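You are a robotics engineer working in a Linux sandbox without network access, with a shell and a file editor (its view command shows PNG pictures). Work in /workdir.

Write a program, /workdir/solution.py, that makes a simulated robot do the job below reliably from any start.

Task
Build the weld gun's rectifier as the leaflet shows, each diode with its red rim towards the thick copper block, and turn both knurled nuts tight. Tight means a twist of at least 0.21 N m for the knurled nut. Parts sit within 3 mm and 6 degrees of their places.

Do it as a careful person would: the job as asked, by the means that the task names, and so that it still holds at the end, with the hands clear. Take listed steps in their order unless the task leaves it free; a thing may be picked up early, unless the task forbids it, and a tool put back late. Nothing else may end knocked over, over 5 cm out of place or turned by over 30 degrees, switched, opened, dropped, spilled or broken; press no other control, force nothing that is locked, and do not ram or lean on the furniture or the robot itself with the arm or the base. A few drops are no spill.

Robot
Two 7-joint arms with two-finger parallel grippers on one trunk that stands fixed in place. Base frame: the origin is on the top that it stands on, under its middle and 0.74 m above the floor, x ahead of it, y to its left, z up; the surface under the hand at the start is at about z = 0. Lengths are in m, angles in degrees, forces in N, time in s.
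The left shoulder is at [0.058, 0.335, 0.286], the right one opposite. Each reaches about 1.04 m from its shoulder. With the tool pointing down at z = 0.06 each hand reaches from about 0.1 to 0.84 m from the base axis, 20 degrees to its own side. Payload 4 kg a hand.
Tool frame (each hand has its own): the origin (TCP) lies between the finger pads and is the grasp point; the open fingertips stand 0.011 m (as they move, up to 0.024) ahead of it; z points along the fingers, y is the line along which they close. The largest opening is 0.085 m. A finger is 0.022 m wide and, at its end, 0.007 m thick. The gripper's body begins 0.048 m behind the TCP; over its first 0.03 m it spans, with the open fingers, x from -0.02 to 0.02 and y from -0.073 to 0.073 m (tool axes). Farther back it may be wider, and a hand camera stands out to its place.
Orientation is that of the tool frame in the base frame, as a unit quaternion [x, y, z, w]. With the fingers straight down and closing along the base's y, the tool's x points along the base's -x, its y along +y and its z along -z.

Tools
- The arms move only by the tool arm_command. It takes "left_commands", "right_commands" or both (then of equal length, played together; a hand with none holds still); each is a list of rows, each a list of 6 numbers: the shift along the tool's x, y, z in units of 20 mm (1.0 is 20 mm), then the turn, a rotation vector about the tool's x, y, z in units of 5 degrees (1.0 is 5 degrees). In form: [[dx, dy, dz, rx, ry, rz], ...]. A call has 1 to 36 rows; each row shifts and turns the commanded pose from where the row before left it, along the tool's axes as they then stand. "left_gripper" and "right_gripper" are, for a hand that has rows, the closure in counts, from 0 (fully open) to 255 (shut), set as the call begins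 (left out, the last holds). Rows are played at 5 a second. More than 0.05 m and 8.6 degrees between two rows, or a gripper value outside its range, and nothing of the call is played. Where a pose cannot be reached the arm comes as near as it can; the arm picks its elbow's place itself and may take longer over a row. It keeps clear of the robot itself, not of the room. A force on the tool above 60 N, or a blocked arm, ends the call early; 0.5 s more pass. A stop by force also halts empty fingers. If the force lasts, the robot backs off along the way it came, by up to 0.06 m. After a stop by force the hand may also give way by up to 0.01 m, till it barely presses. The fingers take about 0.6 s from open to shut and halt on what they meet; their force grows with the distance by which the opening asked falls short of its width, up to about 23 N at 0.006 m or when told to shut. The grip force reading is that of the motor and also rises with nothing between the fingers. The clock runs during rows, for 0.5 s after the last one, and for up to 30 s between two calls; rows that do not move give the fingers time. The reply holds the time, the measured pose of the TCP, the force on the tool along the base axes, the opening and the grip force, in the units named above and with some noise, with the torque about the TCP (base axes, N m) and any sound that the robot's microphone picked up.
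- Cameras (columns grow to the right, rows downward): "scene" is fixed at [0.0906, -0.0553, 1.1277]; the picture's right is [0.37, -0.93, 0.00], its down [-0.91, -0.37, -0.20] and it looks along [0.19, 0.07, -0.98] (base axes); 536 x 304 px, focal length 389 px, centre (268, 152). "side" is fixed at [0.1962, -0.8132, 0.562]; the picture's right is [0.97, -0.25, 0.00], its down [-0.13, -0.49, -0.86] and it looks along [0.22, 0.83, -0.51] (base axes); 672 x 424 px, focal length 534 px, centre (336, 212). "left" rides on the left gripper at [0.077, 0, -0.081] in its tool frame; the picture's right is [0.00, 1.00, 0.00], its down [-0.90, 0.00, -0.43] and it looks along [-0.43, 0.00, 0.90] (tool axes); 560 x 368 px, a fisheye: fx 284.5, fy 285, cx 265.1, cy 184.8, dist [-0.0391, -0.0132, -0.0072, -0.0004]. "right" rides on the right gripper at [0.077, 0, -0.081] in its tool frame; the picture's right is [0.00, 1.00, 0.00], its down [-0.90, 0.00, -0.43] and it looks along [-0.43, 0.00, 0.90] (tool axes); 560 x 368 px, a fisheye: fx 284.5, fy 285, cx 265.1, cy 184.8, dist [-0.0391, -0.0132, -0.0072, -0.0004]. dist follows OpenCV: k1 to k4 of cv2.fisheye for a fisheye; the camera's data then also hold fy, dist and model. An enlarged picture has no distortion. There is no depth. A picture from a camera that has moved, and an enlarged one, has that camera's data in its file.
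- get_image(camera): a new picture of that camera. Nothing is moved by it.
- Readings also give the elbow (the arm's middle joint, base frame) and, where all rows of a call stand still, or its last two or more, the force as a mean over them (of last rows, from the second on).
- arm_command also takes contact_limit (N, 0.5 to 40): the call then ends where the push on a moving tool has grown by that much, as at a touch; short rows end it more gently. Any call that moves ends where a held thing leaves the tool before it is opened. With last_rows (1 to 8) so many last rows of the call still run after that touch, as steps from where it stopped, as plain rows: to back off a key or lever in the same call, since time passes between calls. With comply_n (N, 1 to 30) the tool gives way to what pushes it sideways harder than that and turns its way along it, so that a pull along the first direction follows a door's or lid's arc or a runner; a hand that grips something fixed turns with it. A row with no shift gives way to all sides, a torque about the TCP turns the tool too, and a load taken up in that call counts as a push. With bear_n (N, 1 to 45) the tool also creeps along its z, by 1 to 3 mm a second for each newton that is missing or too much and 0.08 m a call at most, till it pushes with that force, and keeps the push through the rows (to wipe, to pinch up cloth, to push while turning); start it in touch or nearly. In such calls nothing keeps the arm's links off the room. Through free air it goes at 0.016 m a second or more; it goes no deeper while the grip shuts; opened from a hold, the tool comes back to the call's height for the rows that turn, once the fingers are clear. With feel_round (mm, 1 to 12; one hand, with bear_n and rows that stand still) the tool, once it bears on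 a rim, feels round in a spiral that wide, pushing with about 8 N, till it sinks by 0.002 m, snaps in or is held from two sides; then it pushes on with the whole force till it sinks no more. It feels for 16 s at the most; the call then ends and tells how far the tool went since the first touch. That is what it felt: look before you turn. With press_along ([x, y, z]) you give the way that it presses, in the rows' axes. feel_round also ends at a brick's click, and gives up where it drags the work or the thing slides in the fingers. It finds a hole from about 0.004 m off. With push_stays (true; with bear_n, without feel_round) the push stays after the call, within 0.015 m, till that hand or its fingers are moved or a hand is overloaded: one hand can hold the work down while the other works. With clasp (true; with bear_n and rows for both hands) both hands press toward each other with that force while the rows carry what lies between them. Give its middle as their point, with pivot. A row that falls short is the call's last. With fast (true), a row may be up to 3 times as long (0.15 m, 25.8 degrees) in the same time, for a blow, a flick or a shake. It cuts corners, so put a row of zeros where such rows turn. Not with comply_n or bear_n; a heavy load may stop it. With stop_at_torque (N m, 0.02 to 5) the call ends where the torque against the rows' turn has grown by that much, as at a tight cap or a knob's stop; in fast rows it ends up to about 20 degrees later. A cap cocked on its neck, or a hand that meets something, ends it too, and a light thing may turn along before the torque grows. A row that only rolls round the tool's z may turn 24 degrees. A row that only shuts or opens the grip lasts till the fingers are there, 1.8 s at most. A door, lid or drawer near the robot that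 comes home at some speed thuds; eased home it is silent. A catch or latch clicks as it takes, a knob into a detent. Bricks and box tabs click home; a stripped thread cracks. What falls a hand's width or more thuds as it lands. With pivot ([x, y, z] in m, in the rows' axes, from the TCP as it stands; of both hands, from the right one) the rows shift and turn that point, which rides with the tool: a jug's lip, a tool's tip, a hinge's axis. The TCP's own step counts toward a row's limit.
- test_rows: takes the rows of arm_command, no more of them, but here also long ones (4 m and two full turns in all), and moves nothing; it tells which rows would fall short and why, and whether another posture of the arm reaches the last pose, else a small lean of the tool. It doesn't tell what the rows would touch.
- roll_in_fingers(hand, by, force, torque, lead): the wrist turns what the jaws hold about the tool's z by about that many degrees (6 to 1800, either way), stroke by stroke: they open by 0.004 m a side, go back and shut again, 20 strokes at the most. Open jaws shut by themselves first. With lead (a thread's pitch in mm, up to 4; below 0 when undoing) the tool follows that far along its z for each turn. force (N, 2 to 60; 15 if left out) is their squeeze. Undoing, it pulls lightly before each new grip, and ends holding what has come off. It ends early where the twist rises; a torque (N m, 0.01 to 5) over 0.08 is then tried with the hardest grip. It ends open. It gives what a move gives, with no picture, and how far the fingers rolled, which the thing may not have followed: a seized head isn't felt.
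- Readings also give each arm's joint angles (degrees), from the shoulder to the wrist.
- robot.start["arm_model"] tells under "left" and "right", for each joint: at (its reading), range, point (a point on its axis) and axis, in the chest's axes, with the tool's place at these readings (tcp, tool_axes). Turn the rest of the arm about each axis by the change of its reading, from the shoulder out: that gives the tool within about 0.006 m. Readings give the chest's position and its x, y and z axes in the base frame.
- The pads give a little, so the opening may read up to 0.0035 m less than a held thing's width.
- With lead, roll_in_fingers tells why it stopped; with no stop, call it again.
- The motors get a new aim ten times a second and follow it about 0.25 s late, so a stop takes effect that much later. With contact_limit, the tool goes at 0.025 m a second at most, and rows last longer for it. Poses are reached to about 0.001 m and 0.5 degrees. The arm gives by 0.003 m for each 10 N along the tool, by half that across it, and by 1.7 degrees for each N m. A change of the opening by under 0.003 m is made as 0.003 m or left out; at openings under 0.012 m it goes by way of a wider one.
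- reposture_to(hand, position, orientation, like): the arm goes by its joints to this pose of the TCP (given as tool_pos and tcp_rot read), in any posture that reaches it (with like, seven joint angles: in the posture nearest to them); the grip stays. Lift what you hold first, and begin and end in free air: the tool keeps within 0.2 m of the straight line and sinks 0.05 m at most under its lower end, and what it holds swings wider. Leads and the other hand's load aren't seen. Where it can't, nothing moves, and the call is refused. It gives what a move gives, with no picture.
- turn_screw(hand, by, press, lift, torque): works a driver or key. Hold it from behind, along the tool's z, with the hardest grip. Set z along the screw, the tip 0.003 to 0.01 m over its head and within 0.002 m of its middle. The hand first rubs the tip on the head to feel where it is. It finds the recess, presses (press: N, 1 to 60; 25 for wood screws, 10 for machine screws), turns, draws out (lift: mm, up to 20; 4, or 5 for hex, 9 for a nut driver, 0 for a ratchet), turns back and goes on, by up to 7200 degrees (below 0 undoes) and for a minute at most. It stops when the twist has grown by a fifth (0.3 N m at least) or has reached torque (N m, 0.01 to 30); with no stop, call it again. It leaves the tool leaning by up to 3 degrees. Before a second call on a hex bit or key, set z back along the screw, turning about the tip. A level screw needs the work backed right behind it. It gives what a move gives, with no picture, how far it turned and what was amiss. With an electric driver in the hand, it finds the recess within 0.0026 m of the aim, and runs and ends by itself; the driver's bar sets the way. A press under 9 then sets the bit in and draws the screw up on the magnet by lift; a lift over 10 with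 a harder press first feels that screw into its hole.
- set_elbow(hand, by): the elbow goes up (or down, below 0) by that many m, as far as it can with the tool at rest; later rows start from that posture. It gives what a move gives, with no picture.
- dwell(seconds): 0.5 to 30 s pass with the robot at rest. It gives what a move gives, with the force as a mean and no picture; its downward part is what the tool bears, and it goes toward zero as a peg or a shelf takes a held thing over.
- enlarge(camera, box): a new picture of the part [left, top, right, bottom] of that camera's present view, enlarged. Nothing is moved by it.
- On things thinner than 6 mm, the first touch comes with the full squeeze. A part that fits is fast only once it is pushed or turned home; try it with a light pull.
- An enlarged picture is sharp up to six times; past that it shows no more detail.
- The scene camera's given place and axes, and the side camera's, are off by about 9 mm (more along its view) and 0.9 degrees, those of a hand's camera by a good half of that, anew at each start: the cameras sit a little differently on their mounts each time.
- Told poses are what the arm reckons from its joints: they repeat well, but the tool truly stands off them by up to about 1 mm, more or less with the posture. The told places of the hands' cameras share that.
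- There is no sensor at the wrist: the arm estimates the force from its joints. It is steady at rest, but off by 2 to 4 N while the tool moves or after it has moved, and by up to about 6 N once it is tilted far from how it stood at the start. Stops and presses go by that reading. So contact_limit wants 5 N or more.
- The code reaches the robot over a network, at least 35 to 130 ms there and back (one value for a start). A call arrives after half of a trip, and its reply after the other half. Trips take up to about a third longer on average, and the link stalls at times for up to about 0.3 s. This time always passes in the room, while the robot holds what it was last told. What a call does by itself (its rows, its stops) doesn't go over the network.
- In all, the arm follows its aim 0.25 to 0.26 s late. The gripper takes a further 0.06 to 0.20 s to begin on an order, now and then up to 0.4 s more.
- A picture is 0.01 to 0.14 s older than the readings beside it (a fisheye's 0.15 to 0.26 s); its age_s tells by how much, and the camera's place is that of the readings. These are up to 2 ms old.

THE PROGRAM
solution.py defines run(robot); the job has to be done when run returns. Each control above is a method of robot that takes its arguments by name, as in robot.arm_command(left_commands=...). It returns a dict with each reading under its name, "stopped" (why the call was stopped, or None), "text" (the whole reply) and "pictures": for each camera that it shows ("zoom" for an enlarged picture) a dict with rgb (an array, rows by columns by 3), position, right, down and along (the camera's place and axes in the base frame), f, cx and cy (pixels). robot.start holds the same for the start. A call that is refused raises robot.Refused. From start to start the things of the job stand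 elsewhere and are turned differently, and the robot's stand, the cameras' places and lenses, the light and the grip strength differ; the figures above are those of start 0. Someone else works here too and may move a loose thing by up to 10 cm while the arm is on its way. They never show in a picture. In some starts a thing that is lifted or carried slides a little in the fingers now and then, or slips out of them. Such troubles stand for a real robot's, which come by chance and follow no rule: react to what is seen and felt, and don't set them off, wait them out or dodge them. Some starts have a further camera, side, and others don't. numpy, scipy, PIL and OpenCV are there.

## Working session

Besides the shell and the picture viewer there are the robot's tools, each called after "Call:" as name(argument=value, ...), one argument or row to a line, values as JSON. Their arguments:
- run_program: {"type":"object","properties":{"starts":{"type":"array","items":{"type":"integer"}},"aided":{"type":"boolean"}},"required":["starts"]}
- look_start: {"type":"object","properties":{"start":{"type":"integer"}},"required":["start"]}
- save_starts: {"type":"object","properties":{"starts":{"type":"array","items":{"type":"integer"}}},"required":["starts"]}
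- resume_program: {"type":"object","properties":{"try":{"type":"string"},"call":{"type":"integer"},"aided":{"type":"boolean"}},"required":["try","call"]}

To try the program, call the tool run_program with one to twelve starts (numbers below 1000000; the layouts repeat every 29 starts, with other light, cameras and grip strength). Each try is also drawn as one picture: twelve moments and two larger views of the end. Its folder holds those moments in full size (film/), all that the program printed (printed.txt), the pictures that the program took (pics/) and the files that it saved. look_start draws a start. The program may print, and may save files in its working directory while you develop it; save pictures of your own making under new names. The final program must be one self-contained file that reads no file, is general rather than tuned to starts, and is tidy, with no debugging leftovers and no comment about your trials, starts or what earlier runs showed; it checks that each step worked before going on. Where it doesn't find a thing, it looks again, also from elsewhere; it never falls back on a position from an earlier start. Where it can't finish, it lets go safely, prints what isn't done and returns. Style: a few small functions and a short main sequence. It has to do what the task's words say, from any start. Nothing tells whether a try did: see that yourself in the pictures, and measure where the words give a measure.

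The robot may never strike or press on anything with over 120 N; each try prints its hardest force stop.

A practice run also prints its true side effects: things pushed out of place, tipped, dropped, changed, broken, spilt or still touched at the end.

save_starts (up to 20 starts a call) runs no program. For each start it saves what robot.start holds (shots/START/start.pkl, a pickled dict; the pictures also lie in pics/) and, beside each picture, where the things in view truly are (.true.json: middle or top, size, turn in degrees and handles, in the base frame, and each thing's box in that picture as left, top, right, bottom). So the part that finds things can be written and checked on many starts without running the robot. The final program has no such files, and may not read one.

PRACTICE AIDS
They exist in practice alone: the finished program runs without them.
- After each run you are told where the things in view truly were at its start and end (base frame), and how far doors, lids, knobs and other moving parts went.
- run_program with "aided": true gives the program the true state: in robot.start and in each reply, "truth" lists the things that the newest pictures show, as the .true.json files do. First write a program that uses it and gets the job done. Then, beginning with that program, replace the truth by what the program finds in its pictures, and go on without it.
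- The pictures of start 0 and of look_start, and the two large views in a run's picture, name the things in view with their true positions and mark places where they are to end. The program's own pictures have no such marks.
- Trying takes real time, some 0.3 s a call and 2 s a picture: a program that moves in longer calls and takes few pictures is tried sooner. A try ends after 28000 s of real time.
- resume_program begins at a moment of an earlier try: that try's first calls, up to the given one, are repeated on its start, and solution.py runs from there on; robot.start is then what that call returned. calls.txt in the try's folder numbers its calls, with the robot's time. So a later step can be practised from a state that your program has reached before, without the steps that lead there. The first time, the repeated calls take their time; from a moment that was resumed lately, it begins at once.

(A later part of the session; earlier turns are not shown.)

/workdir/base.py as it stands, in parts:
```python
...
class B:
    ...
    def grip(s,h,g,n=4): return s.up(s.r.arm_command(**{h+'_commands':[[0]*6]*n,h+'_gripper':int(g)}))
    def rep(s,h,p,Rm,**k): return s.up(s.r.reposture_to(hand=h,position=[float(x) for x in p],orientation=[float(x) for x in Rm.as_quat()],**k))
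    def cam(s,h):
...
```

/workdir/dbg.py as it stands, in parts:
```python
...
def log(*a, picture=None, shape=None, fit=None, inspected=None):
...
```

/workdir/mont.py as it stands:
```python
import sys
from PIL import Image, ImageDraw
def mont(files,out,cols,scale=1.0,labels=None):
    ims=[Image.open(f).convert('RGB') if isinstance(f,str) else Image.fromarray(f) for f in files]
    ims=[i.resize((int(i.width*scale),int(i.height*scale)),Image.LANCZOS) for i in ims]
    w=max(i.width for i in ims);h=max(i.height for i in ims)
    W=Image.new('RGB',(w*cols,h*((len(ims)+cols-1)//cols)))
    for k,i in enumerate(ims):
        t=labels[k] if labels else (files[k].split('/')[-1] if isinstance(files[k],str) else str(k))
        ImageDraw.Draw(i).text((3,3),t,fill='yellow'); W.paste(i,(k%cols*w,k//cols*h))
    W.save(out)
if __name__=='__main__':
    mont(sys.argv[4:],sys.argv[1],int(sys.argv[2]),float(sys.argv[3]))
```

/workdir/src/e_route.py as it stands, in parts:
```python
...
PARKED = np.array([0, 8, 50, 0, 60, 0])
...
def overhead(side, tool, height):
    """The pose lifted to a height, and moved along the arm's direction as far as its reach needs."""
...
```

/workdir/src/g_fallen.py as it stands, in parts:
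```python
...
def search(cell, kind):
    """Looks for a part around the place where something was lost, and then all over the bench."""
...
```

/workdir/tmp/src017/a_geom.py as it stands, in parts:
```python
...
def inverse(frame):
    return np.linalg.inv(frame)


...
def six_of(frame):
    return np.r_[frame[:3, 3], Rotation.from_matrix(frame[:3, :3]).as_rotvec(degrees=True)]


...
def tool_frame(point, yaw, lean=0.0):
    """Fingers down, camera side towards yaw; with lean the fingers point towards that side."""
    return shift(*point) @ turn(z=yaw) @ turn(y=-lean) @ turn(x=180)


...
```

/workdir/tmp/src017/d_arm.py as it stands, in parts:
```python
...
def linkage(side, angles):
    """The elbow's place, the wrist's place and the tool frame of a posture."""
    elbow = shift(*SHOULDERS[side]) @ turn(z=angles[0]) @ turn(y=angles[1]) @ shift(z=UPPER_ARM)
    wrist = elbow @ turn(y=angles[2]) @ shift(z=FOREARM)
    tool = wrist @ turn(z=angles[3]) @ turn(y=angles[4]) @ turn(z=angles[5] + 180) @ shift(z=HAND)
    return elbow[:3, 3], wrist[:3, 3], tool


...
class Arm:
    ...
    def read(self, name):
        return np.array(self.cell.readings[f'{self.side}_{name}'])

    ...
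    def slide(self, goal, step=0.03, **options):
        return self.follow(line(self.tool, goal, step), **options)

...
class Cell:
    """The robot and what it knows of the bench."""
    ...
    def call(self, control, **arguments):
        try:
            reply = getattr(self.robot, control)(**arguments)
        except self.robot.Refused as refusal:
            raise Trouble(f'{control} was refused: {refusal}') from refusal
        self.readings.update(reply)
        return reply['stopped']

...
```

```bash
cd /workdir && cat src/i_handle.py; cat dbg.py dbg_end.py build.sh lg.sh sub.py
```

```text
# ---------------------------------------------------------------- picking up and putting down

def lose(cell, part):
    """Notes that the part is no longer where it was thought to be."""
    cell.parts.remove(part)
    cell.lost_at = part.pose
    for arm in cell.arms:
        if arm.load is part:
            arm.load, cell.lost_at = None, arm.tool @ arm.hold


def check_hold(arm):
    """Measures how the load sits in the fingers."""
    part = arm.load
    if not arm.gripping:
        raise Trouble(f'the {part.kind.name} is not in the fingers')
    part.pose = arm.tool @ arm.hold
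    pose, score, _ = examine(arm, part, 6 * MM, IN_HAND)
    if score < 0.5:
        pose, score, _ = examine(arm, part, 15 * MM, IN_HAND, pitches=range(-42, 43, 12))
    if score < 0.35:
        raise Trouble(f'the {part.kind.name} has shifted in the fingers')
    arm.hold = inverse(arm.tool) @ pose


def grip(arm, part, grasp):
    """Feels its way from just above onto the part and shuts the fingers; around a thin part they skim the bench."""
    kind, goal = part.kind, part.pose @ grasp
    arm.settle(goal @ shift(z=-0.025), within=0.6 * MM)
    arm.feel(goal, 3 * MM)
    if np.linalg.norm((arm.tool - goal)[:3, 3]) > 2.5 * MM:
        raise Trouble(f'something is in the way of the {kind.name}')
    if kind.tips < 0 and moved(part.pose, np.multiply(kind.grip, MM))[2] < 5 * MM:
        touched = arm.feel(raised(goal, -0.01))
        log(' touch', touched, arm.tool, arm.read('wrist_force'))
        arm.slide(arm.tool @ shift(z=0.8 * (fingertips(arm.opening) - fingertips(kind.width * MM))))
    arm.jaws(0)
    hold = inverse(arm.tool) @ part.pose
    arm.load, arm.hold = part, shift(y=inverse(grasp)[1, 3] - hold[1, 3]) @ hold
    log(' grip', arm.side[0], kind.name, arm.opening * 1000, arm.tool, arm.read('wrist_force'))
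    if not arm.gripping:
        raise Trouble(f'the fingers did not close on the {kind.name}')


def take(pick):
    """Goes to the part, looking at it on the way in, and grips it."""
    _, arm, part, part.pose, grasp = pick
    approach = part.pose @ grasp @ shift(z=-0.08)
    arm.jaws(part.kind.gape)
    travel(arm, approach)
    try:
        for span in (15 * MM, 4 * MM):
            if not locate(arm, part, span):
                lose(arm.cell, part)
                raise Trouble(f'the {part.kind.name} is not where it was')
            arm.slide(part.pose @ grasp @ shift(z=-0.04), 0.01)
        grip(arm, part, grasp)
    except Trouble:
        arm.shun(approach)
        raise


def pick_up(pick):
    arm, lift = pick.arm, lift_of(pick.arm.cell, pick.part)
    take(pick)
    if arm.slide(raised(arm.tool, lift), 0.008):
        raise Trouble(f'the {pick.part.kind.name} did not come up')
    check_hold(arm)


def lower(arm, pose):
    """Lowers the load, the last millimetres slowly, till it touches."""
    tool = pose @ inverse(arm.hold)
    if arm.tool[2, 3] - tool[2, 3] < 8 * MM or not arm.feel(raised(tool, 5 * MM), 4 * MM):
        arm.feel(raised(tool, -4 * MM))
    log(' low', arm.side[0], arm.tool @ arm.hold, arm.read('wrist_force'))


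def let_go(arm):
    """Opens the fingers and draws the hand back."""
    part, arm.load = arm.load, None
    part.pose = arm.tool @ arm.hold
    arm.jaws(part.kind.gape)
    arm.slide(arm.tool @ shift(z=-0.06), 0.012)


def put_aside(arm):
    """Puts the load down on a free spot, turned as far towards the way it is wanted as the hand can lean."""
    part = arm.load
    for pitch in part.kind.pitches:
        if found := resting_place(arm, part, inverse(arm.hold), pitch):
            pose, rest = found
            log('ASIDE', pitch, rest.pose, pose @ inverse(arm.hold))
            travel(arm, raised(pose, CARRY_HEIGHTS[0]) @ inverse(arm.hold))
            lower(arm, pose)
            if not arm.gripping:
                raise Trouble(f'the {part.kind.name} is not in the fingers')
            let_go(arm)
            part.kind, part.fallen = rest.kind, True
            part.lay(rest.pose)
            return
    raise Trouble(f'there is no room to put the {part.kind.name} down')


def slide_part(cell, part, suits):
    """Slides a part along the bench to where suits() holds; there it has to be looked for anew."""
    pick, tools = plan_slide(cell, part, suits)
    arm, kind = pick.arm, part.kind
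    log('SLIDE', kind.name, arm.side, pick.pose @ pick.grasp, tools[-1], pick.part.kind.grip, pick.part.kind.yaws)
    part.kind = pick.part.kind
    try:
        take(pick._replace(part=part))
        arm.follow(line(arm.tool, raised(arm.tool, 3 * MM)) + tools[1:], contact_limit=20)
        arm.feel(raised(arm.tool, -3 * MM))
        let_go(arm)
    finally:
        part.kind = kind
    lose(cell, part)


# ---------------------------------------------------------------- building the stack

NEAR = (1.5, 1.5, 1, 0, 0, 0.5)
SEARCH = [(0, 0), (0, 0), (1, 0), (-1, 0), (0, 1), (0, -1), (1, 1), (-1, -1), (1, -1), (-1, 1)]
ON_A_PIN = (DIODE, TURNED_DIODE, PUCK, SPRING)


def line_up(arm, step):
    """Brings the load just above its guide. Returns its place, in the tie plate's frame."""
    def above(height):
        return raised(base.pose @ place, height - place[2, 3]) @ inverse(arm.hold)

    cell, base = arm.cell, arm.cell.base
    place = inverse(base.pose) @ best_place(arm, arm.load, inverse(arm.hold), cell.place_of(step))[1]
    travel(arm, above(OVER_STUDS))
    check_hold(arm)
    if not locate(arm, base, 12 * MM):
        raise Trouble('the tie plate is not where it was')
    if step.kind in ON_A_PIN:
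        locate(arm, cell.stack[-1], 2 * MM, NEAR)
        place[:2, 3] = (inverse(base.pose) @ cell.stack[-1].pose)[:2, 3]
    arm.settle(above(OVER_STUDS), within=0.7 * MM)
    if arm.feel(above(step.gate + 5 * MM), 3 * MM):
        raise Trouble(f'the {step.kind.name} caught on a stud')
    return place


def hangs_level(arm):
    check_hold(arm)
    return tilt_of(arm.tool @ arm.hold) < (7 if arm.load.kind in (SLEEVE, *ON_A_PIN) else 3.5)


def seat(arm, step):
    """Lowers the load over its guide; where it catches, it lifts it and tries close by."""
    base, place = arm.cell.base, line_up(arm, step)
    depth = step.gate - place[2, 3]
    for dx, dy in SEARCH:
        check_hold(arm)
        if step.gate == SLEEVE_TOP * MM:
            locate_studs(arm)
        else:
            locate(arm, base, 2 * MM, NEAR)
        pose = base.pose @ place @ shift(dx * MM, dy * MM)
        arm.settle(raised(pose, depth + 4 * MM) @ inverse(arm.hold))
        if not arm.feel(raised(pose, depth - 6 * MM) @ inverse(arm.hold)) and hangs_level(arm):
            lower(arm, pose)
        level = hangs_level(arm)
        left = (arm.tool @ arm.hold)[2, 3] - pose[2, 3]
        log(' seat', step.kind.name, level, left * 1000, arm.tool @ arm.hold, arm.read('wrist_force'))
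        if level and -3 * MM < left < min(0.55 * depth, 6 * MM):
            return
        arm.slide(raised(arm.tool, depth + 6 * MM - left), 6 * MM)
    raise Trouble(f'the {step.kind.name} does not go down to its place')


def is_in_place(cell, step, pose):
    """Whether a part in this pose fills the step. A nut may be anywhere on its thread."""
    off, period = inverse(cell.place_of(step)) @ pose, step.kind.period
    if step.kind is NUT:
        off[2, 3] -= np.clip(off[2, 3], NUT_SEAT - step.place[2, 3], 0)
    askew = abs((yaw_of(off) + period / 2) % period - period / 2) if period else 0
    return np.linalg.norm(off[:3, 3]) < 3 * MM and max(tilt_of(off), askew) < 4


def sits(arm, part, step):
    """Looks whether the part lies at the step's place."""
    pose, score, _ = examine(arm, part, 3 * MM, (2, 2, 1, 1.5, 1.5, 2))
    part.pose = levelled(pose, pose[2, 3] if part.kind is NUT else step.place[2, 3])
    return score > 0.4 and is_in_place(arm.cell, step, pose)


def turn_nut(arm):
    """Turns the nut between the fingers until it is tight."""
    for _ in range(6):
        stopped = arm.cell.call('roll_in_fingers', hand=arm.side, by=600, torque=TIGHT, lead=PITCH)
        log('ROLL', stopped, arm.cell.readings.get('fingers rolled'), arm.tool, arm.read('joint angles'))
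        if 'torque' in str(stopped):
            return
    raise Trouble('a nut does not get tight')


def leave(arm, step):
    """Lets the load go at its place and looks whether it sits."""
    part = arm.load
    let_go(arm)
    arm.slide(raised(arm.tool, max(0.0, 0.15 - arm.tool[2, 3])))
    part.pose = levelled(part.pose, NUT_SEAT if part.kind is NUT else step.place[2, 3])
    if not sits(arm, part, step):
        lose(arm.cell, part)
        raise Trouble(f'the {part.kind.name} does not sit in its place')
    part.step = step


def deliver(arm):
    """Builds the load in if it is held well for that, else puts it down for a better grip."""
    cell, part, grasp = arm.cell, arm.load, inverse(arm.hold)
    step, leeway = cell.step, 3 if part.kind is NUT else 12
    if (cell.in_doubt or part.kind is not step.kind or abs(lean_of(grasp)) > part.kind.lean + leeway
            or best_place(arm, part, grasp, cell.place_of(step))[0] < LEAST_ROOM):
        put_aside(arm)
        return
    seat(arm, step)
    if part.kind is NUT:
        turn_nut(arm)
    leave(arm, step)


def tighten(cell, nut):
    """Tries a nut once more, now that both are on, and looks whether it is down on the yoke."""
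    pick = choose_pick(cell, [nut], lambda _, grasp: abs(lean_of(grasp)) < NUT.lean, lambda _: AMPLE_ROOM)
    if pick is None:
        cell.shunned = []
        raise Trouble('a nut cannot be reached')
    take(pick)
    turn_nut(pick.arm)
    leave(pick.arm, nut.step)
    nut.tight = nut.pose[2, 3] < NUT_SEAT + 2.5 * MM


def fetch(cell):
    """Picks up a part for the step, a fallen one first, or else makes that possible."""
    parts = [part for part in cell.parts if part.counts_as(cell.step.kind) and not part.step]
    parts = [part for part in parts if part.fallen] or parts
    if not parts:
        raise Trouble(f'the {cell.step.kind.name} was not found')
    if not cell.stack and not base_is_served(cell):
        slide_part(cell, cell.base, lambda: base_is_served(cell))
    elif pick := direct_pick(cell, parts) or relay_pick(cell, parts):
        log('PICK', pick.part.kind.name, pick.arm.side, pick.pose @ pick.grasp, 'lean %.0f' % lean_of(pick.grasp), pick.merit)
        pick_up(pick)
    elif cell.shunned:
        cell.shunned = []
    else:
        slide_part(cell, parts[0], lambda: relay_pick(cell, parts[:1]))


# ---------------------------------------------------------------- after a mishap

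def get_clear(arm):
    """Notes a lost load, and takes the hand out of the way."""
    if arm.load and not arm.gripping:
        gape = arm.load.kind.gape
        lose(arm.cell, arm.load)
        arm.jaws(gape)
    if arm.load:
        arm.load.pose = arm.tool @ arm.hold
        arm.slide(raised(arm.tool, max(0.0, lift_of(arm.cell, arm.load))), 0.008)
    elif arm.tool[2, 3] < 0.15:
        arm.slide(arm.tool @ shift(z=-0.04), 0.012)
        arm.slide(raised(arm.tool, max(0.0, 0.15 - arm.tool[2, 3])))


def view_base(cell):
    """Measures the tie plate from above. Returns the arm that did."""
    for arm in by_nearness(cell, cell.base.pose):
        for view in views_of(arm, raised(cell.base.pose, 0.07)[:3, 3]):
            with suppress(Trouble):
                travel(arm, view)
                if locate(arm, cell.base, 12 * MM) or locate(arm, cell.base, 110 * MM):
                    return arm
    raise Trouble('the tie plate is not where it was')


def check_stack(cell):
    """A part may have fallen into its place, or have knocked the topmost one off its pin."""
    arm, step = view_base(cell), cell.step
    for part in cell.parts:
        if step and not part.step and part.kind is step.kind and is_in_place(cell, step, part.pose):
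            part.step = step
    for top in cell.stack[-1:]:
        covered = any(gap(top.shape, raised(top.pose, up), [(part.shape, part.pose)]) < 0
                      for part in cell.parts if not part.step and part.kind is not BASE for up in (0.01, 0.03, 0.05, 0.07))
        if top.kind in ON_A_PIN and not covered and not sits(arm, top, top.step):
            lose(cell, top)
            raise Trouble(f'the {top.kind.name} has left its place')
    cell.in_doubt = False


# ---------------------------------------------------------------- the job

def prepare(cell):
    for arm in cell.arms:
        arm.slide(overhead(arm.side, arm.tool, 0.36))
    find_leaflet(cell)
    for arm in cell.arms[::-1]:
        calibrate(arm)
    cell.parts, cell.stands = [], []
    survey(cell)


def advance(cell):
    """Does the next thing that the job needs."""
    holder = next((arm for arm in cell.arms if arm.load), None)
    if holder:
        deliver(holder)
        return
    survey(cell, [BASE])
    if missing(cell, [BASE]):
        raise Trouble('the tie plate was not found')
    if cell.step and missing(cell, [cell.step.kind]):
        search(cell, cell.step.kind)
    if cell.in_doubt:
        check_stack(cell)
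    if cell.step:
        fetch(cell)
    else:
        tighten(cell, next(nut for nut in cell.stack[-2:] if not nut.tight))


def progress(cell):
    return len(cell.stack) + sum(part.tight for part in cell.parts)


def reach_stage(cell, stage):
    """Works on, getting over mishaps, until the job has come that far."""
    cell.shunned, reason = [], 'the work makes no headway'
    for _ in range(PATIENCE):
        try:
            if progress(cell) >= stage:
                return
            advance(cell)
        except Trouble as trouble:
            log('TROUBLE', trouble)
            cell.in_doubt, reason = True, trouble
            for arm in cell.arms:
                get_clear(arm)
    raise Trouble(reason)


def withdraw(cell):
    """Puts down what is still held and takes both hands away."""
    for arm in cell.arms:
        with suppress(Trouble):
            if arm.load and arm.gripping:
                put_aside(arm)
        with suppress(Trouble):
            if arm.load:
                arm.feel(raised(arm.tool, -arm.tool[2, 3]), 4 * MM)
                let_go(arm)
            park(arm)


PATIENCE = 30


def run(robot):
    cell = Cell(robot)
    try:
        prepare(cell)
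        for stage in range(1, len(STEPS) + NUT.count + 1):
            reach_stage(cell, stage)
    except Trouble as trouble:
        left = [step.kind.name for step in STEPS if all(part.step is not step for part in cell.parts)]
        print(f'Not done: {", ".join([*left, "tightening both nuts"])}; {trouble}.')
    withdraw(cell)


# DEBUG
import pickle, time
np.set_printoptions(precision=2, suppress=True, linewidth=200)
_D = dict(cell=None, n=0, t0=time.time())
_LOG = open('log.txt', 'w')
def _fmt(x):
    if isinstance(x, np.ndarray) and x.shape == (4, 4):
        return '(%.1f %.1f %.1f y%.1f t%.1f)' % (*x[:3, 3] * 1000, yaw_of(x), np.degrees(np.arccos(min(1, abs(x[2, 2])))))
    if isinstance(x, np.ndarray) and x.shape == (6,) and np.abs(x[:3]).max() < .2:
        return '[%.1f %.1f %.1f | %.1f %.1f %.1f]' % (*x[:3] * 1000, *x[3:])
    if isinstance(x, float): return '%.3f' % x
    return str(x)
def log(*a, picture=None, shape=None, fit=None, inspected=None):
    c = _D['cell']; tag = ''
    if inspected is not None:
        _D['n'] += 1; tag = '#%d' % _D['n']
        pics, kind, point, pose = inspected; ims = []
        for p in pics:
            im = p.smooth.clip(0, 255).astype(np.uint8).copy()
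            if pose is not None:
                for u in visible_edges(p, kind.shape, pose, [])[1]: im[int(u[1] + .5), int(u[0] + .5)] = (255, 0, 255)
            ims.append(cv2.resize(im, None, fx=400 / im.shape[0], fy=400 / im.shape[0], interpolation=cv2.INTER_AREA)[:399])
        if ims: cv2.imwrite('see%03d.jpg' % _D['n'], np.hstack(ims)[..., ::-1])
        plain = lambda shapes: [((s.planes, s.hulls, s.edges), f) for s, f in shapes]
        pickle.dump(dict(pics=[dict(vars(p), smooth=p.smooth.astype(np.float16), screens=plain(p.screens)) for p in pics], kind=kind.name, point=point, pose=pose,
                         parts=[(p.kind.name, p.pose, STEPS.index(p.step) if False else next((i for i, s in enumerate(STEPS) if s is p.step), None)) for p in c.parts],
                         fixed=plain(c.fixed), stands=plain(c.stands)), open('insp%03d.pkl' % _D['n'], 'wb'))
    if picture is not None:
        _D['n'] += 1; tag = '#%d' % _D['n']
        im = picture.smooth.clip(0, 255).astype(np.uint8).copy()
        for u in visible_edges(picture, shape, fit, [])[1]: im[int(u[1] + .5), int(u[0] + .5)] = (255, 0, 255)
        cv2.imwrite('see%03d.jpg' % _D['n'], im[..., ::-1])
    print('%.0f' % (c.readings['t'] if c else 0), *map(_fmt, a), tag, file=_LOG, flush=True)
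_init = Cell.__init__
def _i(s, r): _D['cell'] = s; _init(s, r)
Cell.__init__ = _i
_call = Cell.call
def _c(s, control, **k):
    if s.readings['t'] > CAP: raise TimeoutError('cap')
    return _call(s, control, **k)
Cell.call = _c
CAP = 2200
_go = go
def go(arm, goal):
    _go(arm, goal)
    e = np.linalg.norm(arm.read('elbow') - linkage(arm.side, posture(arm.side, arm.tool))[0])
    log(' go', arm.side[0], goal, 'elbow %.2f' % e, arm.read('joint angles').round().astype(int))
_run = run
def run(robot):
    import traceback
    try: _run(robot)
    except Exception as e:
        log(traceback.format_exc()); print('EXC', repr(e))
    log('real %.0f cpu %.0f' % (time.time() - _D['t0'], time.process_time()))
#!/bin/bash
# usage: build.sh [extra files]  -> solution.py
cd /workdir; cat src/[a-z]_*.py "$@" > solution.py; python3 -c "import ast;ast.parse(open('/workdir/solution.py').read())" && wc -l solution.py
#!/bin/bash
# lg.sh RUN_start from to [all]
sed -n "$2,$3p" runs/$1/log.txt | { if [ -z "$4" ]; then grep -v '^[0-9]*  *go '; else cat; fi; } | sed -E 's/ d \[[^]]*\]//; s/thin copper //; s/thick copper //; s/insulating //; s/knurled //; s/  +/ /g' | cut -c1-150
def sub(p,a,b,n=1):
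    p=p if '/' in p or p.endswith('.py') else __import__('glob').glob(f'/workdir/src/{p}_*.py')[0]
    s=open(p).read(); assert s.count(a)>=1,('NOT FOUND',p,a); assert n==0 or s.count(a)==n,('COUNT',s.count(a),a); open(p,'w').write(s.replace(a,b))
def cut(p,a,b,new):
    p=p if '/' in p or p.endswith('.py') else __import__('glob').glob(f'/workdir/src/{p}_*.py')[0]
    s=open(p).read(); i=s.index(a); j=s.index(b,i+1) if b else len(s); open(p,'w').write(s[:i]+new+s[j:])
```

```bash
cd /workdir && for s in 111 114 121; do echo == $s; grep -n ' go \|TROUBLE\|ASIDE\|PICK' runs/018_start$s/log.txt | sed -E 's/  +/ /g' | cut -c1-140 | awk '{print}' | grep -v '^$' | python3 -c "
import sys,re
L=sys.stdin.read().splitlines()
i=next(k for k,l in enumerate(L) if 'did not get there' in l)
print('\n'.join(L[max(0,i-22):i+3]))"; done; cat ebase.py | head -40
```

```text
== 111
171:394 PICK thick copper block left (318.1 126.3 17.6 y-107.8 t0.0) lean 0 0.011 
172:401 go l (318.1 126.3 97.6 y-107.8 t0.0) elbow 0.02 [ 33 23 -6 125 4 32 66] 
177:420 go l (276.0 -33.9 141.8 y23.2 t0.5) elbow 0.09 [ 85 30 37 106 -22 51 -61] 
187:445 PICK diode left (409.4 103.9 24.3 y105.0 t47.0) lean -47 0.011 
188:456 go l (394.3 160.4 78.9 y105.0 t47.0) elbow 0.06 [ 4 42 19 139 -93 59 -3] 
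193:470 ASIDE 65 (400.0 80.0 0.0 y-75.0 t0.0) (400.0 77.9 22.8 y-75.3 t68.2) 
194:481 go l (400.0 77.9 52.8 y-75.3 t68.2) elbow 0.10 [ -19 68 -16 136 -108 58 -152] 
196:489 PICK turned diode left (400.0 80.0 27.3 y-30.0 t0.0) lean 0 0.012 
197:511 go l (400.0 80.0 107.3 y-30.0 t0.0) elbow 0.07 [ 19 33 -24 107 -162 -44 157] 
202:528 go l (271.8 -22.6 151.3 y-6.6 t0.5) elbow 0.08 [ 38 28 -29 106 -162 -50 110] 
213:551 PICK thin copper plate right (156.3 153.7 17.6 y85.4 t0.0) lean 0 0.007 
214:560 go l (658.4 330.0 724.1 y0.0 t62.0) elbow 0.06 [ -36 13 -56 48 -154 -62 168] 
215:567 go r (156.3 153.7 97.6 y85.4 t0.0) elbow 0.06 [ 92 39 21 95 -17 50 22] 
220:583 go r (266.6 -12.4 143.4 y23.3 t0.2) elbow 0.09 [ 89 26 43 115 -23 48 -9] 
234:614 PICK thrust puck right (361.3 -271.8 24.0 y15.0 t0.0) lean 0 0.012 
235:622 go r (361.3 -271.8 104.0 y15.0 t0.0) elbow 0.07 [ 37 22 34 129 -22 34 29] 
240:638 go r (273.0 -22.1 149.2 y53.2 t1.1) elbow 0.05 [ 74 22 26 113 -13 48 12] 
251:661 PICK disc spring right (430.6 -86.9 33.5 y30.0 t0.0) lean 0 0.012 
252:666 go r (430.6 -86.9 113.5 y30.0 t0.0) elbow 0.08 [ 54 34 31 104 -23 48 18] 
257:684 go r (272.2 -22.6 143.5 y53.1 t1.0) elbow 0.05 [ 76 22 27 116 -14 44 12] 
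268:703 PICK yoke left (180.7 -283.7 27.2 y11.1 t10.0) lean -10 0.010 
269:711 go r (658.4 -330.0 724.1 y0.0 t62.0) elbow 0.04 [ 38 10 53 50 -19 62 9] 
280:722 TROUBLE the left hand did not get there: None 
342:742 TROUBLE the tie plate is not where it was 
403:754 TROUBLE the tie plate is not where it was 
== 114
134:309 go r (398.4 79.5 113.3 y-0.1 t0.0) elbow 0.02 [ 55 41 8 85 -6 55 -46] 
139:326 go r (628.0 -109.7 143.7 y7.1 t0.1) elbow 0.00 [ 23 48 4 62 -3 69 -12] 
153:357 PICK thin copper plate left (235.6 -48.9 19.3 y-102.1 t10.0) lean 10 0.011 
154:364 go r (658.4 -330.0 724.1 y0.0 t62.0) elbow 0.00 [ 6 8 7 50 -2 60 1] 
155:371 go l (238.5 -35.4 98.1 y-102.1 t10.0) elbow 0.02 [ 53 27 -7 119 -7 27 48] 
160:389 go l (626.6 -96.9 144.7 y7.1 t10.4) elbow 0.06 [ 50 62 35 40 -24 76 -37] 
182:438 PICK diode right (478.2 -224.3 22.9 y15.0 t0.0) lean 0 0.012 
183:454 go l (658.4 330.0 724.1 y0.0 t62.0) elbow 0.07 [130 -15 105 51 32 64 -13] 
184:460 go r (478.2 -224.3 102.9 y15.0 t0.0) elbow 0.01 [ 14 31 0 106 0 42 1] 
189:475 go r (629.0 -110.7 147.6 y22.4 t0.6) elbow 0.01 [20 49 -1 60 1 71 1] 
200:497 PICK thick copper block right (750.4 -205.0 17.6 y135.2 t0.0) lean 0 0.010 
201:504 go r (750.4 -205.0 97.6 y135.2 t0.0) elbow 0.03 [ 6 69 -18 29 17 84 120] 
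206:524 go r (630.0 -121.6 141.1 y7.1 t0.6) elbow 0.02 [26 48 12 64 -9 68 -7] 
216:545 PICK diode right (565.5 -37.6 24.3 y105.0 t47.0) lean -47 0.011 
217:555 go r (550.4 18.9 78.9 y105.0 t47.0) elbow 0.01 [ 55 77 9 29 28 102 54] 
222:565 ASIDE 65 (600.0 0.0 0.0 y-45.0 t0.0) (601.9 -2.0 22.4 y-45.2 t68.4) 
223:575 go r (601.9 -2.0 52.4 y-45.2 t68.4) elbow 0.24 [ 84 97 82 61 -21 66 -92] 
225:584 PICK turned diode right (600.0 0.0 27.3 y30.0 t0.0) lean 0 0.012 
226:594 go r (600.0 0.0 107.3 y30.0 t0.0) elbow 0.05 [ 40 55 21 58 -18 70 9] 
231:610 go r (628.4 -110.1 152.1 y22.4 t0.3) elbow 0.05 [ 31 49 23 62 -18 72 12] 
242:629 PICK thin copper plate left (431.5 -14.2 19.3 y-153.5 t10.0) lean 10 0.008 
243:642 go r (658.4 -330.0 724.1 y0.0 t62.0) elbow 0.02 [ 28 8 38 51 -13 61 6] 
254:647 TROUBLE the left hand did not get there: None 
321:663 TROUBLE the tie plate is not where it was 
387:679 TROUBLE the tie plate is not where it was 
== 121
110:202 go r (385.8 48.4 193.9 y46.4 t0.5) elbow 0.03 [ 43 32 -10 86 6 63 -8] 
120:226 PICK insulating board right (430.0 249.0 33.3 y89.9 t0.0) lean 0 0.011 
121:232 go r (430.0 249.0 113.3 y89.9 t0.0) elbow 0.03 [ 53 64 -16 35 15 81 27] 
126:251 go r (343.8 47.4 143.5 y1.2 t0.3) elbow 0.00 [ 56 32 4 96 -2 53 -49] 
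180:350 TROUBLE the insulating board does not go down to its place 
181:352 ASIDE 65 (320.0 -40.0 0.0 y180.0 t0.0) (286.5 -40.5 62.1 y-179.2 t19.4) 
182:360 go r (286.5 -40.5 92.1 y-179.2 t19.4) elbow 0.02 [ 63 25 -5 129 50 26 68] 
184:372 go r (302.6 79.4 240.0 y143.2 t0.0) elbow 0.04 [ 50 27 -15 85 7 69 78] 
186:372 PICK insulating board right (320.0 -40.0 21.5 y-0.0 t0.0) lean 0 0.010 
187:380 go r (320.0 -40.0 101.5 y-0.0 t0.0) elbow 0.04 [ 61 28 18 115 -14 39 -34] 
193:401 go r (344.4 47.7 145.6 y1.4 t0.1) elbow 0.04 [ 65 32 18 96 -12 54 -42] 
207:438 PICK thin copper plate right (217.6 342.9 17.6 y29.2 t0.0) lean 0 0.011 
208:449 go r (217.6 342.9 97.6 y29.2 t0.0) elbow 0.02 [ 80 65 14 36 -13 80 -43] 
211:451 TROUBLE the thin copper plate is not where it was 
212:470 go r (658.4 -330.0 724.1 y0.0 t62.0) elbow 0.07 [129 -14 106 52 29 62 -12] 
213:475 go l (273.3 333.1 290.0 y0.8 t0.0) elbow 0.03 [ 18 -12 14 120 3 72 -5] 
214:480 go l (228.0 420.2 180.0 y134.8 t0.0) elbow 0.02 [ -12 -6 15 139 2 47 -109] 
215:485 go l (313.3 397.1 180.0 y14.8 t0.0) elbow 0.00 [ -5 4 11 129 -1 47 2] 
216:490 go l (250.7 334.8 180.0 y-105.2 t0.0) elbow 0.01 [ 3 -6 4 139 0 47 106] 
218:500 go l (331.0 96.7 240.0 y105.2 t0.0) elbow 0.01 [ 36 12 -6 107 1 62 -147] 
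220:500 PICK thin copper plate right (258.7 389.0 19.3 y31.6 t10.0) lean 10 0.011 
221:507 go l (658.4 330.0 724.1 y0.0 t62.0) elbow 0.01 [-3 8 -3 50 0 60 0] 
234:512 TROUBLE the right hand did not get there: None 
271:523 go r (658.4 -330.0 724.1 y0.0 t62.0) elbow 0.05 [132 -12 114 52 23 61 -10] 
272:528 go l (380.4 83.3 240.0 y45.2 t0.0) elbow 0.02 [ 32 17 -7 99 2 64 -85] 

import pickle, time
np.set_printoptions(precision=2,suppress=True,linewidth=200)
class Cell:
    def __init__(s,robot):
        s.robot=robot; s.readings=dict(robot.start); s.arms=[Arm(s,h) for h in('left','right')]
        s.fixed=MAST+[(COLUMN,flat(*p[:2])) for p in SHOULDERS.values()]
    def call(s,control,**k):
        r=getattr(s.robot,control)(**k); s.readings.update(r); return r['stopped']
    def obstacles(s,skip=None): return s.fixed
def show(arm,goal,tag):
    m=six_of(inverse(arm.tool)@goal); q=posture(arm.side,arm.tool)
    e=np.linalg.norm(arm.read('elbow')-linkage(arm.side,q)[0])
    print(tag,arm.side[0],'t %.1f'%arm.cell.readings['t'],m[:3]*1000,m[3:],'elbow %.3f'%e,arm.read('joint angles').round())
```

```bash
cd /workdir && cat > e6.py <<'EOF'

def run(robot):
    cell = Cell(robot)
    def rep(arm, goal, like):
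        t = cell.readings['t']
        try:
            s = cell.call('reposture_to', hand=arm.side, position=goal[:3, 3].tolist(), orientation=Rotation.from_matrix(goal[:3, :3]).as_quat().tolist(), like=like)
        except Trouble as e:
            s = e
        print(like, '->', s, '%.1f s' % (cell.readings['t'] - t), arm.read('joint angles').round(), six_of(inverse(arm.tool) @ goal).round(3))
    for arm in cell.arms:
        arm.slide(overhead(arm.side, arm.tool, 0.36))
    for arm in cell.arms:
        P = linkage(arm.side, PARKED)[2]
        home = [0, 8, 0, 50, 0, 60, 0]
        rep(arm, P, home)
        print(cell.readings['text'][:300])
        rep(arm, P, [-36, 13, -56, 48, -154, -62, 168]); rep(arm, P, home)
        rep(arm, P, [130, -15, 105, 51, 32, 64, -13]); rep(arm, P, home)
        W = tool_frame([0.4, 0.1 * np.sign(arm.shoulder[1]), 0.3], 0)
        rep(arm, W, [19, 33, -24, 107, -162, -44, 157]); rep(arm, P, home)
        rep(arm, W, [130, 30, 105, 100, 30, 50, 0]); rep(arm, W, [30, 10, 0, 100, 0, 60, -30]); rep(arm, P, home)
EOF
./build.sh dbg.py e6.py
```

```text
1939 solution.py
```

Call:
run_program(
  starts=[0],
)

```text
start 0: the program ran to its end; ended at 143 s after 22 calls; force stops 0; side effects: none; picture: runs/019_start0/film.png
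truly, at the start (base frame, m): tie plate middle [0.232, 0.073, 0.056], turned 62.0 degrees; insulating sleeve middle [0.235, 0.219, 0.043], turned -90.0 degrees; insulating sleeve middle [0.235, 0.171, 0.043], turned -90.0 degrees; insulating board middle [0.43, 0.25, 0.016], turned -90.0 degrees; thin copper plate middle [0.352, 0.054, 0.006], turned 99.0 degrees; welding diode middle [0.182, 0.232, 0.007], turned 1.0 degrees; thick copper block middle [0.299, -0.142, 0.008], turned 103.0 degrees; welding diode middle [0.197, -0.096, 0.007], turned 123.0 degrees; thin copper plate middle [0.31, 0.467, 0.006], turned 20.0 degrees; thrust puck middle [0.446, -0.021, 0.007], turned 75.0 degrees; disc spring middle [0.43, -0.085, 0.017], turned -90.0 degrees; steel yoke middle [0.484, -0.306, 0.006], turned -108.0 degrees; knurled nut middle [0.414, -0.233, 0.009], turned -71.0 degrees; knurled nut middle [0.214, -0.302, 0.009], turned -146.0 degrees; leaflet middle [0.63, 0.074, 0.133], turned -79.0 degrees
truly, at the end (base frame, m): tie plate middle [0.232, 0.073, 0.056], turned 62.0 degrees; insulating sleeve middle [0.235, 0.219, 0.043], turned -90.0 degrees; insulating sleeve middle [0.235, 0.171, 0.043], turned -90.0 degrees; insulating board middle [0.43, 0.25, 0.016], turned -90.0 degrees; thin copper plate middle [0.352, 0.054, 0.006], turned 99.0 degrees; welding diode middle [0.182, 0.232, 0.007], turned 1.0 degrees; thick copper block middle [0.299, -0.142, 0.008], turned 103.0 degrees; welding diode middle [0.197, -0.096, 0.007], turned 123.0 degrees; thin copper plate middle [0.31, 0.467, 0.006], turned 20.0 degrees; thrust puck middle [0.446, -0.021, 0.007], turned 75.0 degrees; disc spring middle [0.43, -0.085, 0.017], turned -90.0 degrees; steel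 yoke middle [0.484, -0.306, 0.006], turned -108.0 degrees; knurled nut middle [0.414, -0.233, 0.009], turned -71.0 degrees; knurled nut middle [0.214, -0.302, 0.009], turned -146.0 degrees
91, 
[-36, 13, -56, 48, -154, -62, 168] -> None 9.2 s [ -38.   14.  -60.   49. -152.  -63.  168.] [-0.    0.   -0.   -0.1  -0.01 -0.06]
[0, 8, 0, 50, 0, 60, 0] -> None 9.8 s [-3.  8. -4. 50.  1. 60. -0.] [ 0.    0.    0.   -0.    0.15 -0.  ]
[130, -15, 105, 51, 32, 64, -13] -> None 6.4 s [128. -15. 102.  52.  33.  63. -14.] [ 0.   -0.    0.    0.02 -0.1  -0.26]
[0, 8, 0, 50, 0, 60, 0] -> None 6.4 s [ 0.  8.  1. 50. -0. 60.  0.] [ 0.    0.   -0.    0.   -0.26 -0.  ]
[19, 33, -24, 107, -162, -44, 157] -> None 8.9 s [  -9.   27.  -66.   89. -155.  -80.  121.] [-0.   -0.   -0.    0.12 -0.34  0.12]
[0, 8, 0, 50, 0, 60, 0] -> None 8.5 s [ 3.  8.  4. 50. -2. 60.  1.] [-0.   -0.    0.    0.06  0.15 -0.1 ]
[130, 30, 105, 100, 30, 50, 0] -> None 4.3 s [ 81.  23.  67.  92. -22.  79. -11.] [ 0.    0.    0.   -0.   -0.23 -0.  ]
[30, 10, 0, 100, 0, 60, -30] -> None 3.7 s [ 36.  15.   2.  90.  -1.  75. -33.] [ 0.    0.    0.   -0.    0.12  0.  ]
[0, 8, 0, 50, 0, 60, 0] -> None 2.7 s [ 2.  8.  3. 50. -2. 60.  1.] [0.   0.   0.   0.29 0.15 0.18]
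[0, 8, 0, 50, 0, 60, 0] -> None 7.9 s [-3.  8. -3. 49.  1. 60. -0.] [-0.    0.    0.   -0.06  0.15  0.1 ]
t: 79.2
left_tool_pos: [0.658, 0.33, 0.7238]
left_tcp_rot: [0.858, 0.0, 0.514, 0.003]
left_wrist_force: [-2.4, 0.3, -3.5]
left_ft_torque: [-0.29, -0.74, -0.11]
left_gripper_width: 0.0853
left_gripper_force: 0.1
left_joint angles: [2.1, 8.0, 3.4, 49.9, -1.8, 60.3, 0.9]
left_elbow: [0.1191, 0.333, 0.7
[-36, 13, -56, 48, -154, -62, 168] -> None 10.7 s [ -37.   14.  -59.   49. -152.  -62.  168.] [-0.    0.    0.   -0.04 -0.01 -0.16]
[0, 8, 0, 50, 0, 60, 0] -> None 11.3 s [-2.  8. -2. 50.  0. 60.  0.] [ 0.   -0.   -0.   -0.32 -0.01  0.08]
[130, -15, 105, 51, 32, 64, -13] -> None 6.4 s [128. -16. 102.  51.  34.  64. -14.] [ 0.    0.   -0.    0.04  0.15  0.16]
[0, 8, 0, 50, 0, 60, 0] -> None 6.4 s [ 0.  8.  0. 50. -0. 60.  0.] [-0.   -0.   -0.    0.1  -0.26  0.06]
[19, 33, -24, 107, -162, -44, 157] -> None 9.7 s [  -9.   27.  -66.   89. -155.  -80.  121.] [ 0.    0.   -0.   -0.   -0.12  0.12]
[0, 8, 0, 50, 0, 60, 0] -> None 8.6 s [-1.  8. -1. 50. -0. 60.  0.] [ 0.    0.    0.   -0.06 -0.1   0.1 ]
[130, 30, 105, 100, 30, 50, 0] -> None 4.3 s [ 80.  23.  67.  92. -22.  79. -11.] [ 0.   -0.   -0.    0.12 -0.12  0.23]
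[30, 10, 0, 100, 0, 60, -30] -> None 3.6 s [ 36.  15.   2.  91.  -1.  75. -33.] [ 0.   -0.   -0.   -0.12  0.12  0.  ]
[0, 8, 0, 50, 0, 60, 0] -> None 2.7 s [ 3.  8.  5. 50. -2. 60.  1.] [-0.   -0.   -0.   -0.    0.15 -0.  ]
```

```bash
cd /workdir && cat tmp/w2.py; echo ------; cat tmp/w1.py; echo -----; cat rl.py ins.py; python3 - <<'EOF'
import glob,re,numpy as np
J=[]
for f in sorted(glob.glob('runs/018_*/log.txt')):
    if any(s in f for s in('111','114','121')): continue
    for l in open(f):
        m=re.search(r' go [lr] \((\S+) (\S+) (\S+) .*\[(.*)\]',l)
        if m: J.append([float(m.group(3))]+[int(x) for x in m.group(4).split()])
J=np.array(J); w=J[J[:,0]<700]; print(len(w),np.histogram(abs(w[:,3]),[0,20,30,40,50,60,70,80,100,180])[0],(w[:,6]<0).sum())
w=J[J[:,0]>700]; print(len(w),np.histogram(abs(w[:,3]),[0,15,30,40,50,60,70,80,100,180])[0],(w[:,6]<0).sum())
EOF
```

```text
__name__='x'; exec(open('/workdir/tmp/w1.py').read())
TIP=solid([disc(8,101,109.5),disc(6,109.5,112)],[(6,112)]); TIP=Shape(TIP.planes,TIP.hulls,TIP.edges[TIP.face_a[:,2]>=0])
def clearest(picture, shape, pose, span, gapx=1.5, pw=.5):
    points, _, normals = visible_edges(picture, shape, pose, [], outline_only=True)
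    offsets = np.mgrid[-span:span:41j, -span:span:41j, 0:1].reshape(3, -1).T
    pixels = picture.project(moved(pose, points) + offsets[:, None])
    steps = sample(picture.smooth, pixels + gapx*normals) - sample(picture.smooth, pixels - gapx*normals)
    s=(np.linalg.norm(steps, axis=-1)**pw).mean(1)
    return pose[:3, 3] + offsets[s.argmax()], s.max()/np.median(s)
def studs(p,prior,**k):
    r=[clearest(p,TIP,prior@shift(x*MM),3.5*MM,**k) for x in (-42,42)]
    a,b=[q+[0,0,.112] for q,_ in r]; eye=p.frame[:3,3]; f=.084/np.linalg.norm(b-a); a,b=eye+(a-eye)*f,eye+(b-eye)*f
    return flat(*((a+b)/2)[:2],bearing(b-a),a[2]-.112),min(x[1] for x in r)
for k in (dict(),dict(pw=.3),dict(gapx=2.5),dict(pw=.8)):
    res=[studs(d['pic'],d['prior'],**k) for d in data]
    z=np.array([r[0][2,3]*1e3 for r in res]); print(k,'z',np.percentile(z,[0,5,25,50,75,95,100]).round(1),'contrast',np.percentile([r[1] for r in res],[0,5,50]).round(2))
res=[studs(d['pic'],d['prior']) for d in data]
for run in ('115','118','121'):
    print(run,' | '.join('%.1f %.1f %.1f y%.1f'%(*r[0][:3,3]*1e3,yaw_of(r[0])) for d,r in zip(data,res) if d['run']==run))
E=np.array([np.r_[(inverse(r[0])@d['prior'])[:2,3]*1e3,wrap(yaw_of(d['prior'])-yaw_of(r[0]))] for d,r in zip(data,res)]); ok=np.array([d['ok'] for d in data])
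A=np.array([np.r_[(inverse(r[0])@d['after'])[:2,3]*1e3,(yaw_of(d['after'])-yaw_of(r[0])+90)%180-90] for d,r in zip(data,res)])
err=np.hypot(A[:,0],np.abs(A[:,1])+np.abs(A[:,2])*.73); print('ok',np.sort(err[ok]).round(1)); print('fail',np.sort(err[~ok]).round(1))
sel=np.linspace(0,len(data)-1,16).astype(int)
ims=[np.hstack([crop(data[i]['pic'],data[i]['prior'],x,TIP,res[i][0]@shift(x*MM)) for x in (-42,42)]) for i in sel]
cv2.imwrite('tmp/o.png',np.vstack([np.hstack(ims[i:i+4]) for i in range(0,16,4)])[...,::-1])
------
exec(open('/workdir/rl.py').read())
import os
if not os.path.exists('tmp/tips.pkl'):
    data=[]
    for run in sorted(glob.glob('runs/018*')):
        r=Run(run[5:])
        for n,e in r.seen.items():
            if 'tips d' in r.L[e['line']]:
                p=r.seen[n-1]; pic=r.pic(n); nxt=r.seen.get(n+1,p)
                data.append(dict(run=run[14:],n=n,pic=dict(vars(pic),smooth=pic.smooth.astype(np.float16)),prior=levelled(e['pose'],0),kind=p['kind'].name,load=p['pose'],tilt=p['tilt'],ok=nxt['pose'][2,3]<.084 and nxt['tilt']<3.5,after=nxt['pose']))
    pickle.dump(data,open('tmp/tips.pkl','wb'))
data=pickle.load(open('tmp/tips.pkl','rb'))
for d in data:
    p=Picture.__new__(Picture); vars(p).update(d['pic']); p.smooth=p.smooth.astype(np.float32); k=ALLK[d['kind']]
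    p.screens=[(k.shape,d['load']),(hand_shape(k.width),p.tool)]; d['pic']=p
def crop(p,pose,x,shape=None,at=None,h=200,r=.011):
    c=p.project(moved(pose,[x*MM,0,.107])); r=r*p.scale(shift(*moved(pose,[x*MM,0,.107]))); k=h/(2*r)
    M=np.array([[k,0,-(c[0]-r)*k],[0,k,-(c[1]-r)*k]]); im=cv2.warpAffine(p.smooth.clip(0,255).astype(np.uint8),M,(h,h),flags=cv2.INTER_CUBIC)
    if shape is not None:
        for u in visible_edges(p,shape,at,p.screens)[1]: cv2.circle(im,tuple(int(v+.5) for v in u*k+M[:,2]),1,(255,0,255),-1)
    return im
if __name__=='__main__' and len(sys.argv)>1:
    print(len(data),sum(d['ok'] for d in data))
    for run in sorted({d['run'] for d in data}): print(run,' '.join(d['kind'].split()[-1][:2]+('+' if d['ok'] else '-') for d in data if d['run']==run))
    sel=[data[i] for i in np.linspace(0,len(data)-1,16).astype(int)]
    ims=[np.hstack([crop(d['pic'],d['prior'],x,STUD_TIPS,d['prior']) for x in (-42,42)]) for d in sel]
    cv2.imwrite('tmp/o.png',np.vstack([np.hstack(ims[i:i+4]) for i in range(0,16,4)])[...,::-1])
-----
exec(open('/workdir/ins.py').read())
import json
from PIL import Image
def load(f,mount=np.eye(4)):
    d=json.load(open(f[:-4]+'.json')); d['rgb']=np.array(Image.open(f).convert('RGB')); return Picture(d,mount),d
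class Run:
    def __init__(s,run):
        s.run=run='runs/'+run; s.L=open(run+'/log.txt').read().split('\n'); s.mount={}; s.seen={}; k=0; side=None
        s.Z=sorted(glob.glob(run+'/pics/*zoom.png'),key=lambda f:int(f.split('/')[-1].split('_')[0]))
        for i,l in enumerate(s.L):
            m=re.search(r'see (\w) ([a-z ]+) \((\S+) (\S+) (\S+) y(\S+) t(\S+)\).*score (\S+) #(\d+)',l)
            if m:
                side=m.group(1); v=list(map(float,m.groups()[2:8]))
                s.seen[int(m.group(9))]=dict(line=i,side=side,kind=ALLK[m.group(2)],pose=flat(v[0]*MM,v[1]*MM,v[3],v[2]*MM),tilt=v[4],score=v[5],zoom=k,t=int(l.split()[0])); k+=1
            elif 'INSPECT' in l:
                k+=len(pickle.load(open(run+'/insp%03d.pkl'%int(l.split('#')[-1]),'rb'))['pics'])
            if ' mount ' in l: s.mount[side]=twist(np.array(l.split('[')[1].split(']')[0].split(),float)*[MM,MM,MM,1,1,1])
        s.bench={}
    def pic(s,n):
        e=s.seen[n]; p,d=load(s.Z[e['zoom']],s.mount[e['side']]); side={'l':'left','r':'right'}[e['side']]
        if side not in s.bench:
            f=[f for f in sorted(glob.glob(s.run+'/pics/*_%s.png'%side)) if not f.split('/')[-1].startswith('000')][0]; s.bench[side]=bench_tone(load(f)[0])
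        p.bench=s.bench[side]; r=R(); r.start=start(0); s.cam=Cell(r).arms[0].camera
        p.tool=p.told@inverse(s.cam)
        return p
exec(open('/workdir/off.py').read())
import pickle,re,time,sys
from mont import mont
ALLK={k.name:k for k in (*KINDS,TURNED_DIODE)}
def load_insp(f):
    d=pickle.load(open(f,'rb')); un=lambda L:[(Shape(*s),fr) for s,fr in L]
    pics=[]
    for v in d['pics']:
        p=Picture.__new__(Picture); vars(p).update(v); p.smooth=p.smooth.astype(np.float32); p.screens=un(p.screens); pics.append(p)
    r=R(); r.start=start(0); c=Cell(r); c.fixed=un(d['fixed'])
    c.parts=[Part(ALLK[n],pose,None if i is None else STEPS[i]) for n,pose,i in d['parts']]
    c.stands=un(d.get('stands',[]))
    return c,pics,ALLK[d['kind']],d['point'],d['pose']
def fmt(x): return 'None' if x is None else '(%.1f %.1f %.1f y%.0f t%.1f)' % (*x[:3, 3] * 1000, yaw_of(x), tilt_of(x))
def overlay(pics,shape,pose,out,h=500,crop=None):
    ims=[]
    for p in pics:
        im=p.smooth.clip(0,255).astype(np.uint8).copy(); k=1
        if crop:
            c=p.project(moved(pose,shape.middle)); r=int(crop*p.scale(pose)); k=h/(2*r)
            M=np.array([[k,0,-(c[0]-r)*k],[0,k,-(c[1]-r)*k]]); im=cv2.warpAffine(im,M,(h,h),flags=cv2.INTER_CUBIC); f=lambda u:u*k+M[:,2]
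        else:
            k=h/im.shape[0]; im=cv2.resize(im,(int(im.shape[1]*k),h)); f=lambda u:(u+.5)*k-.5
        if pose is not None:
            for u in visible_edges(p,shape,pose,p.screens)[1]: cv2.circle(im,tuple(int(x+.5) for x in f(u)),1,(255,0,255),-1)
        ims.append(im)
    cv2.imwrite(out,np.hstack(ims)[...,::-1])
737 [405 167  68  30  14  10   2   9  32] 8
99 [43 28  5 12  3  2  0  0  6] 3
```

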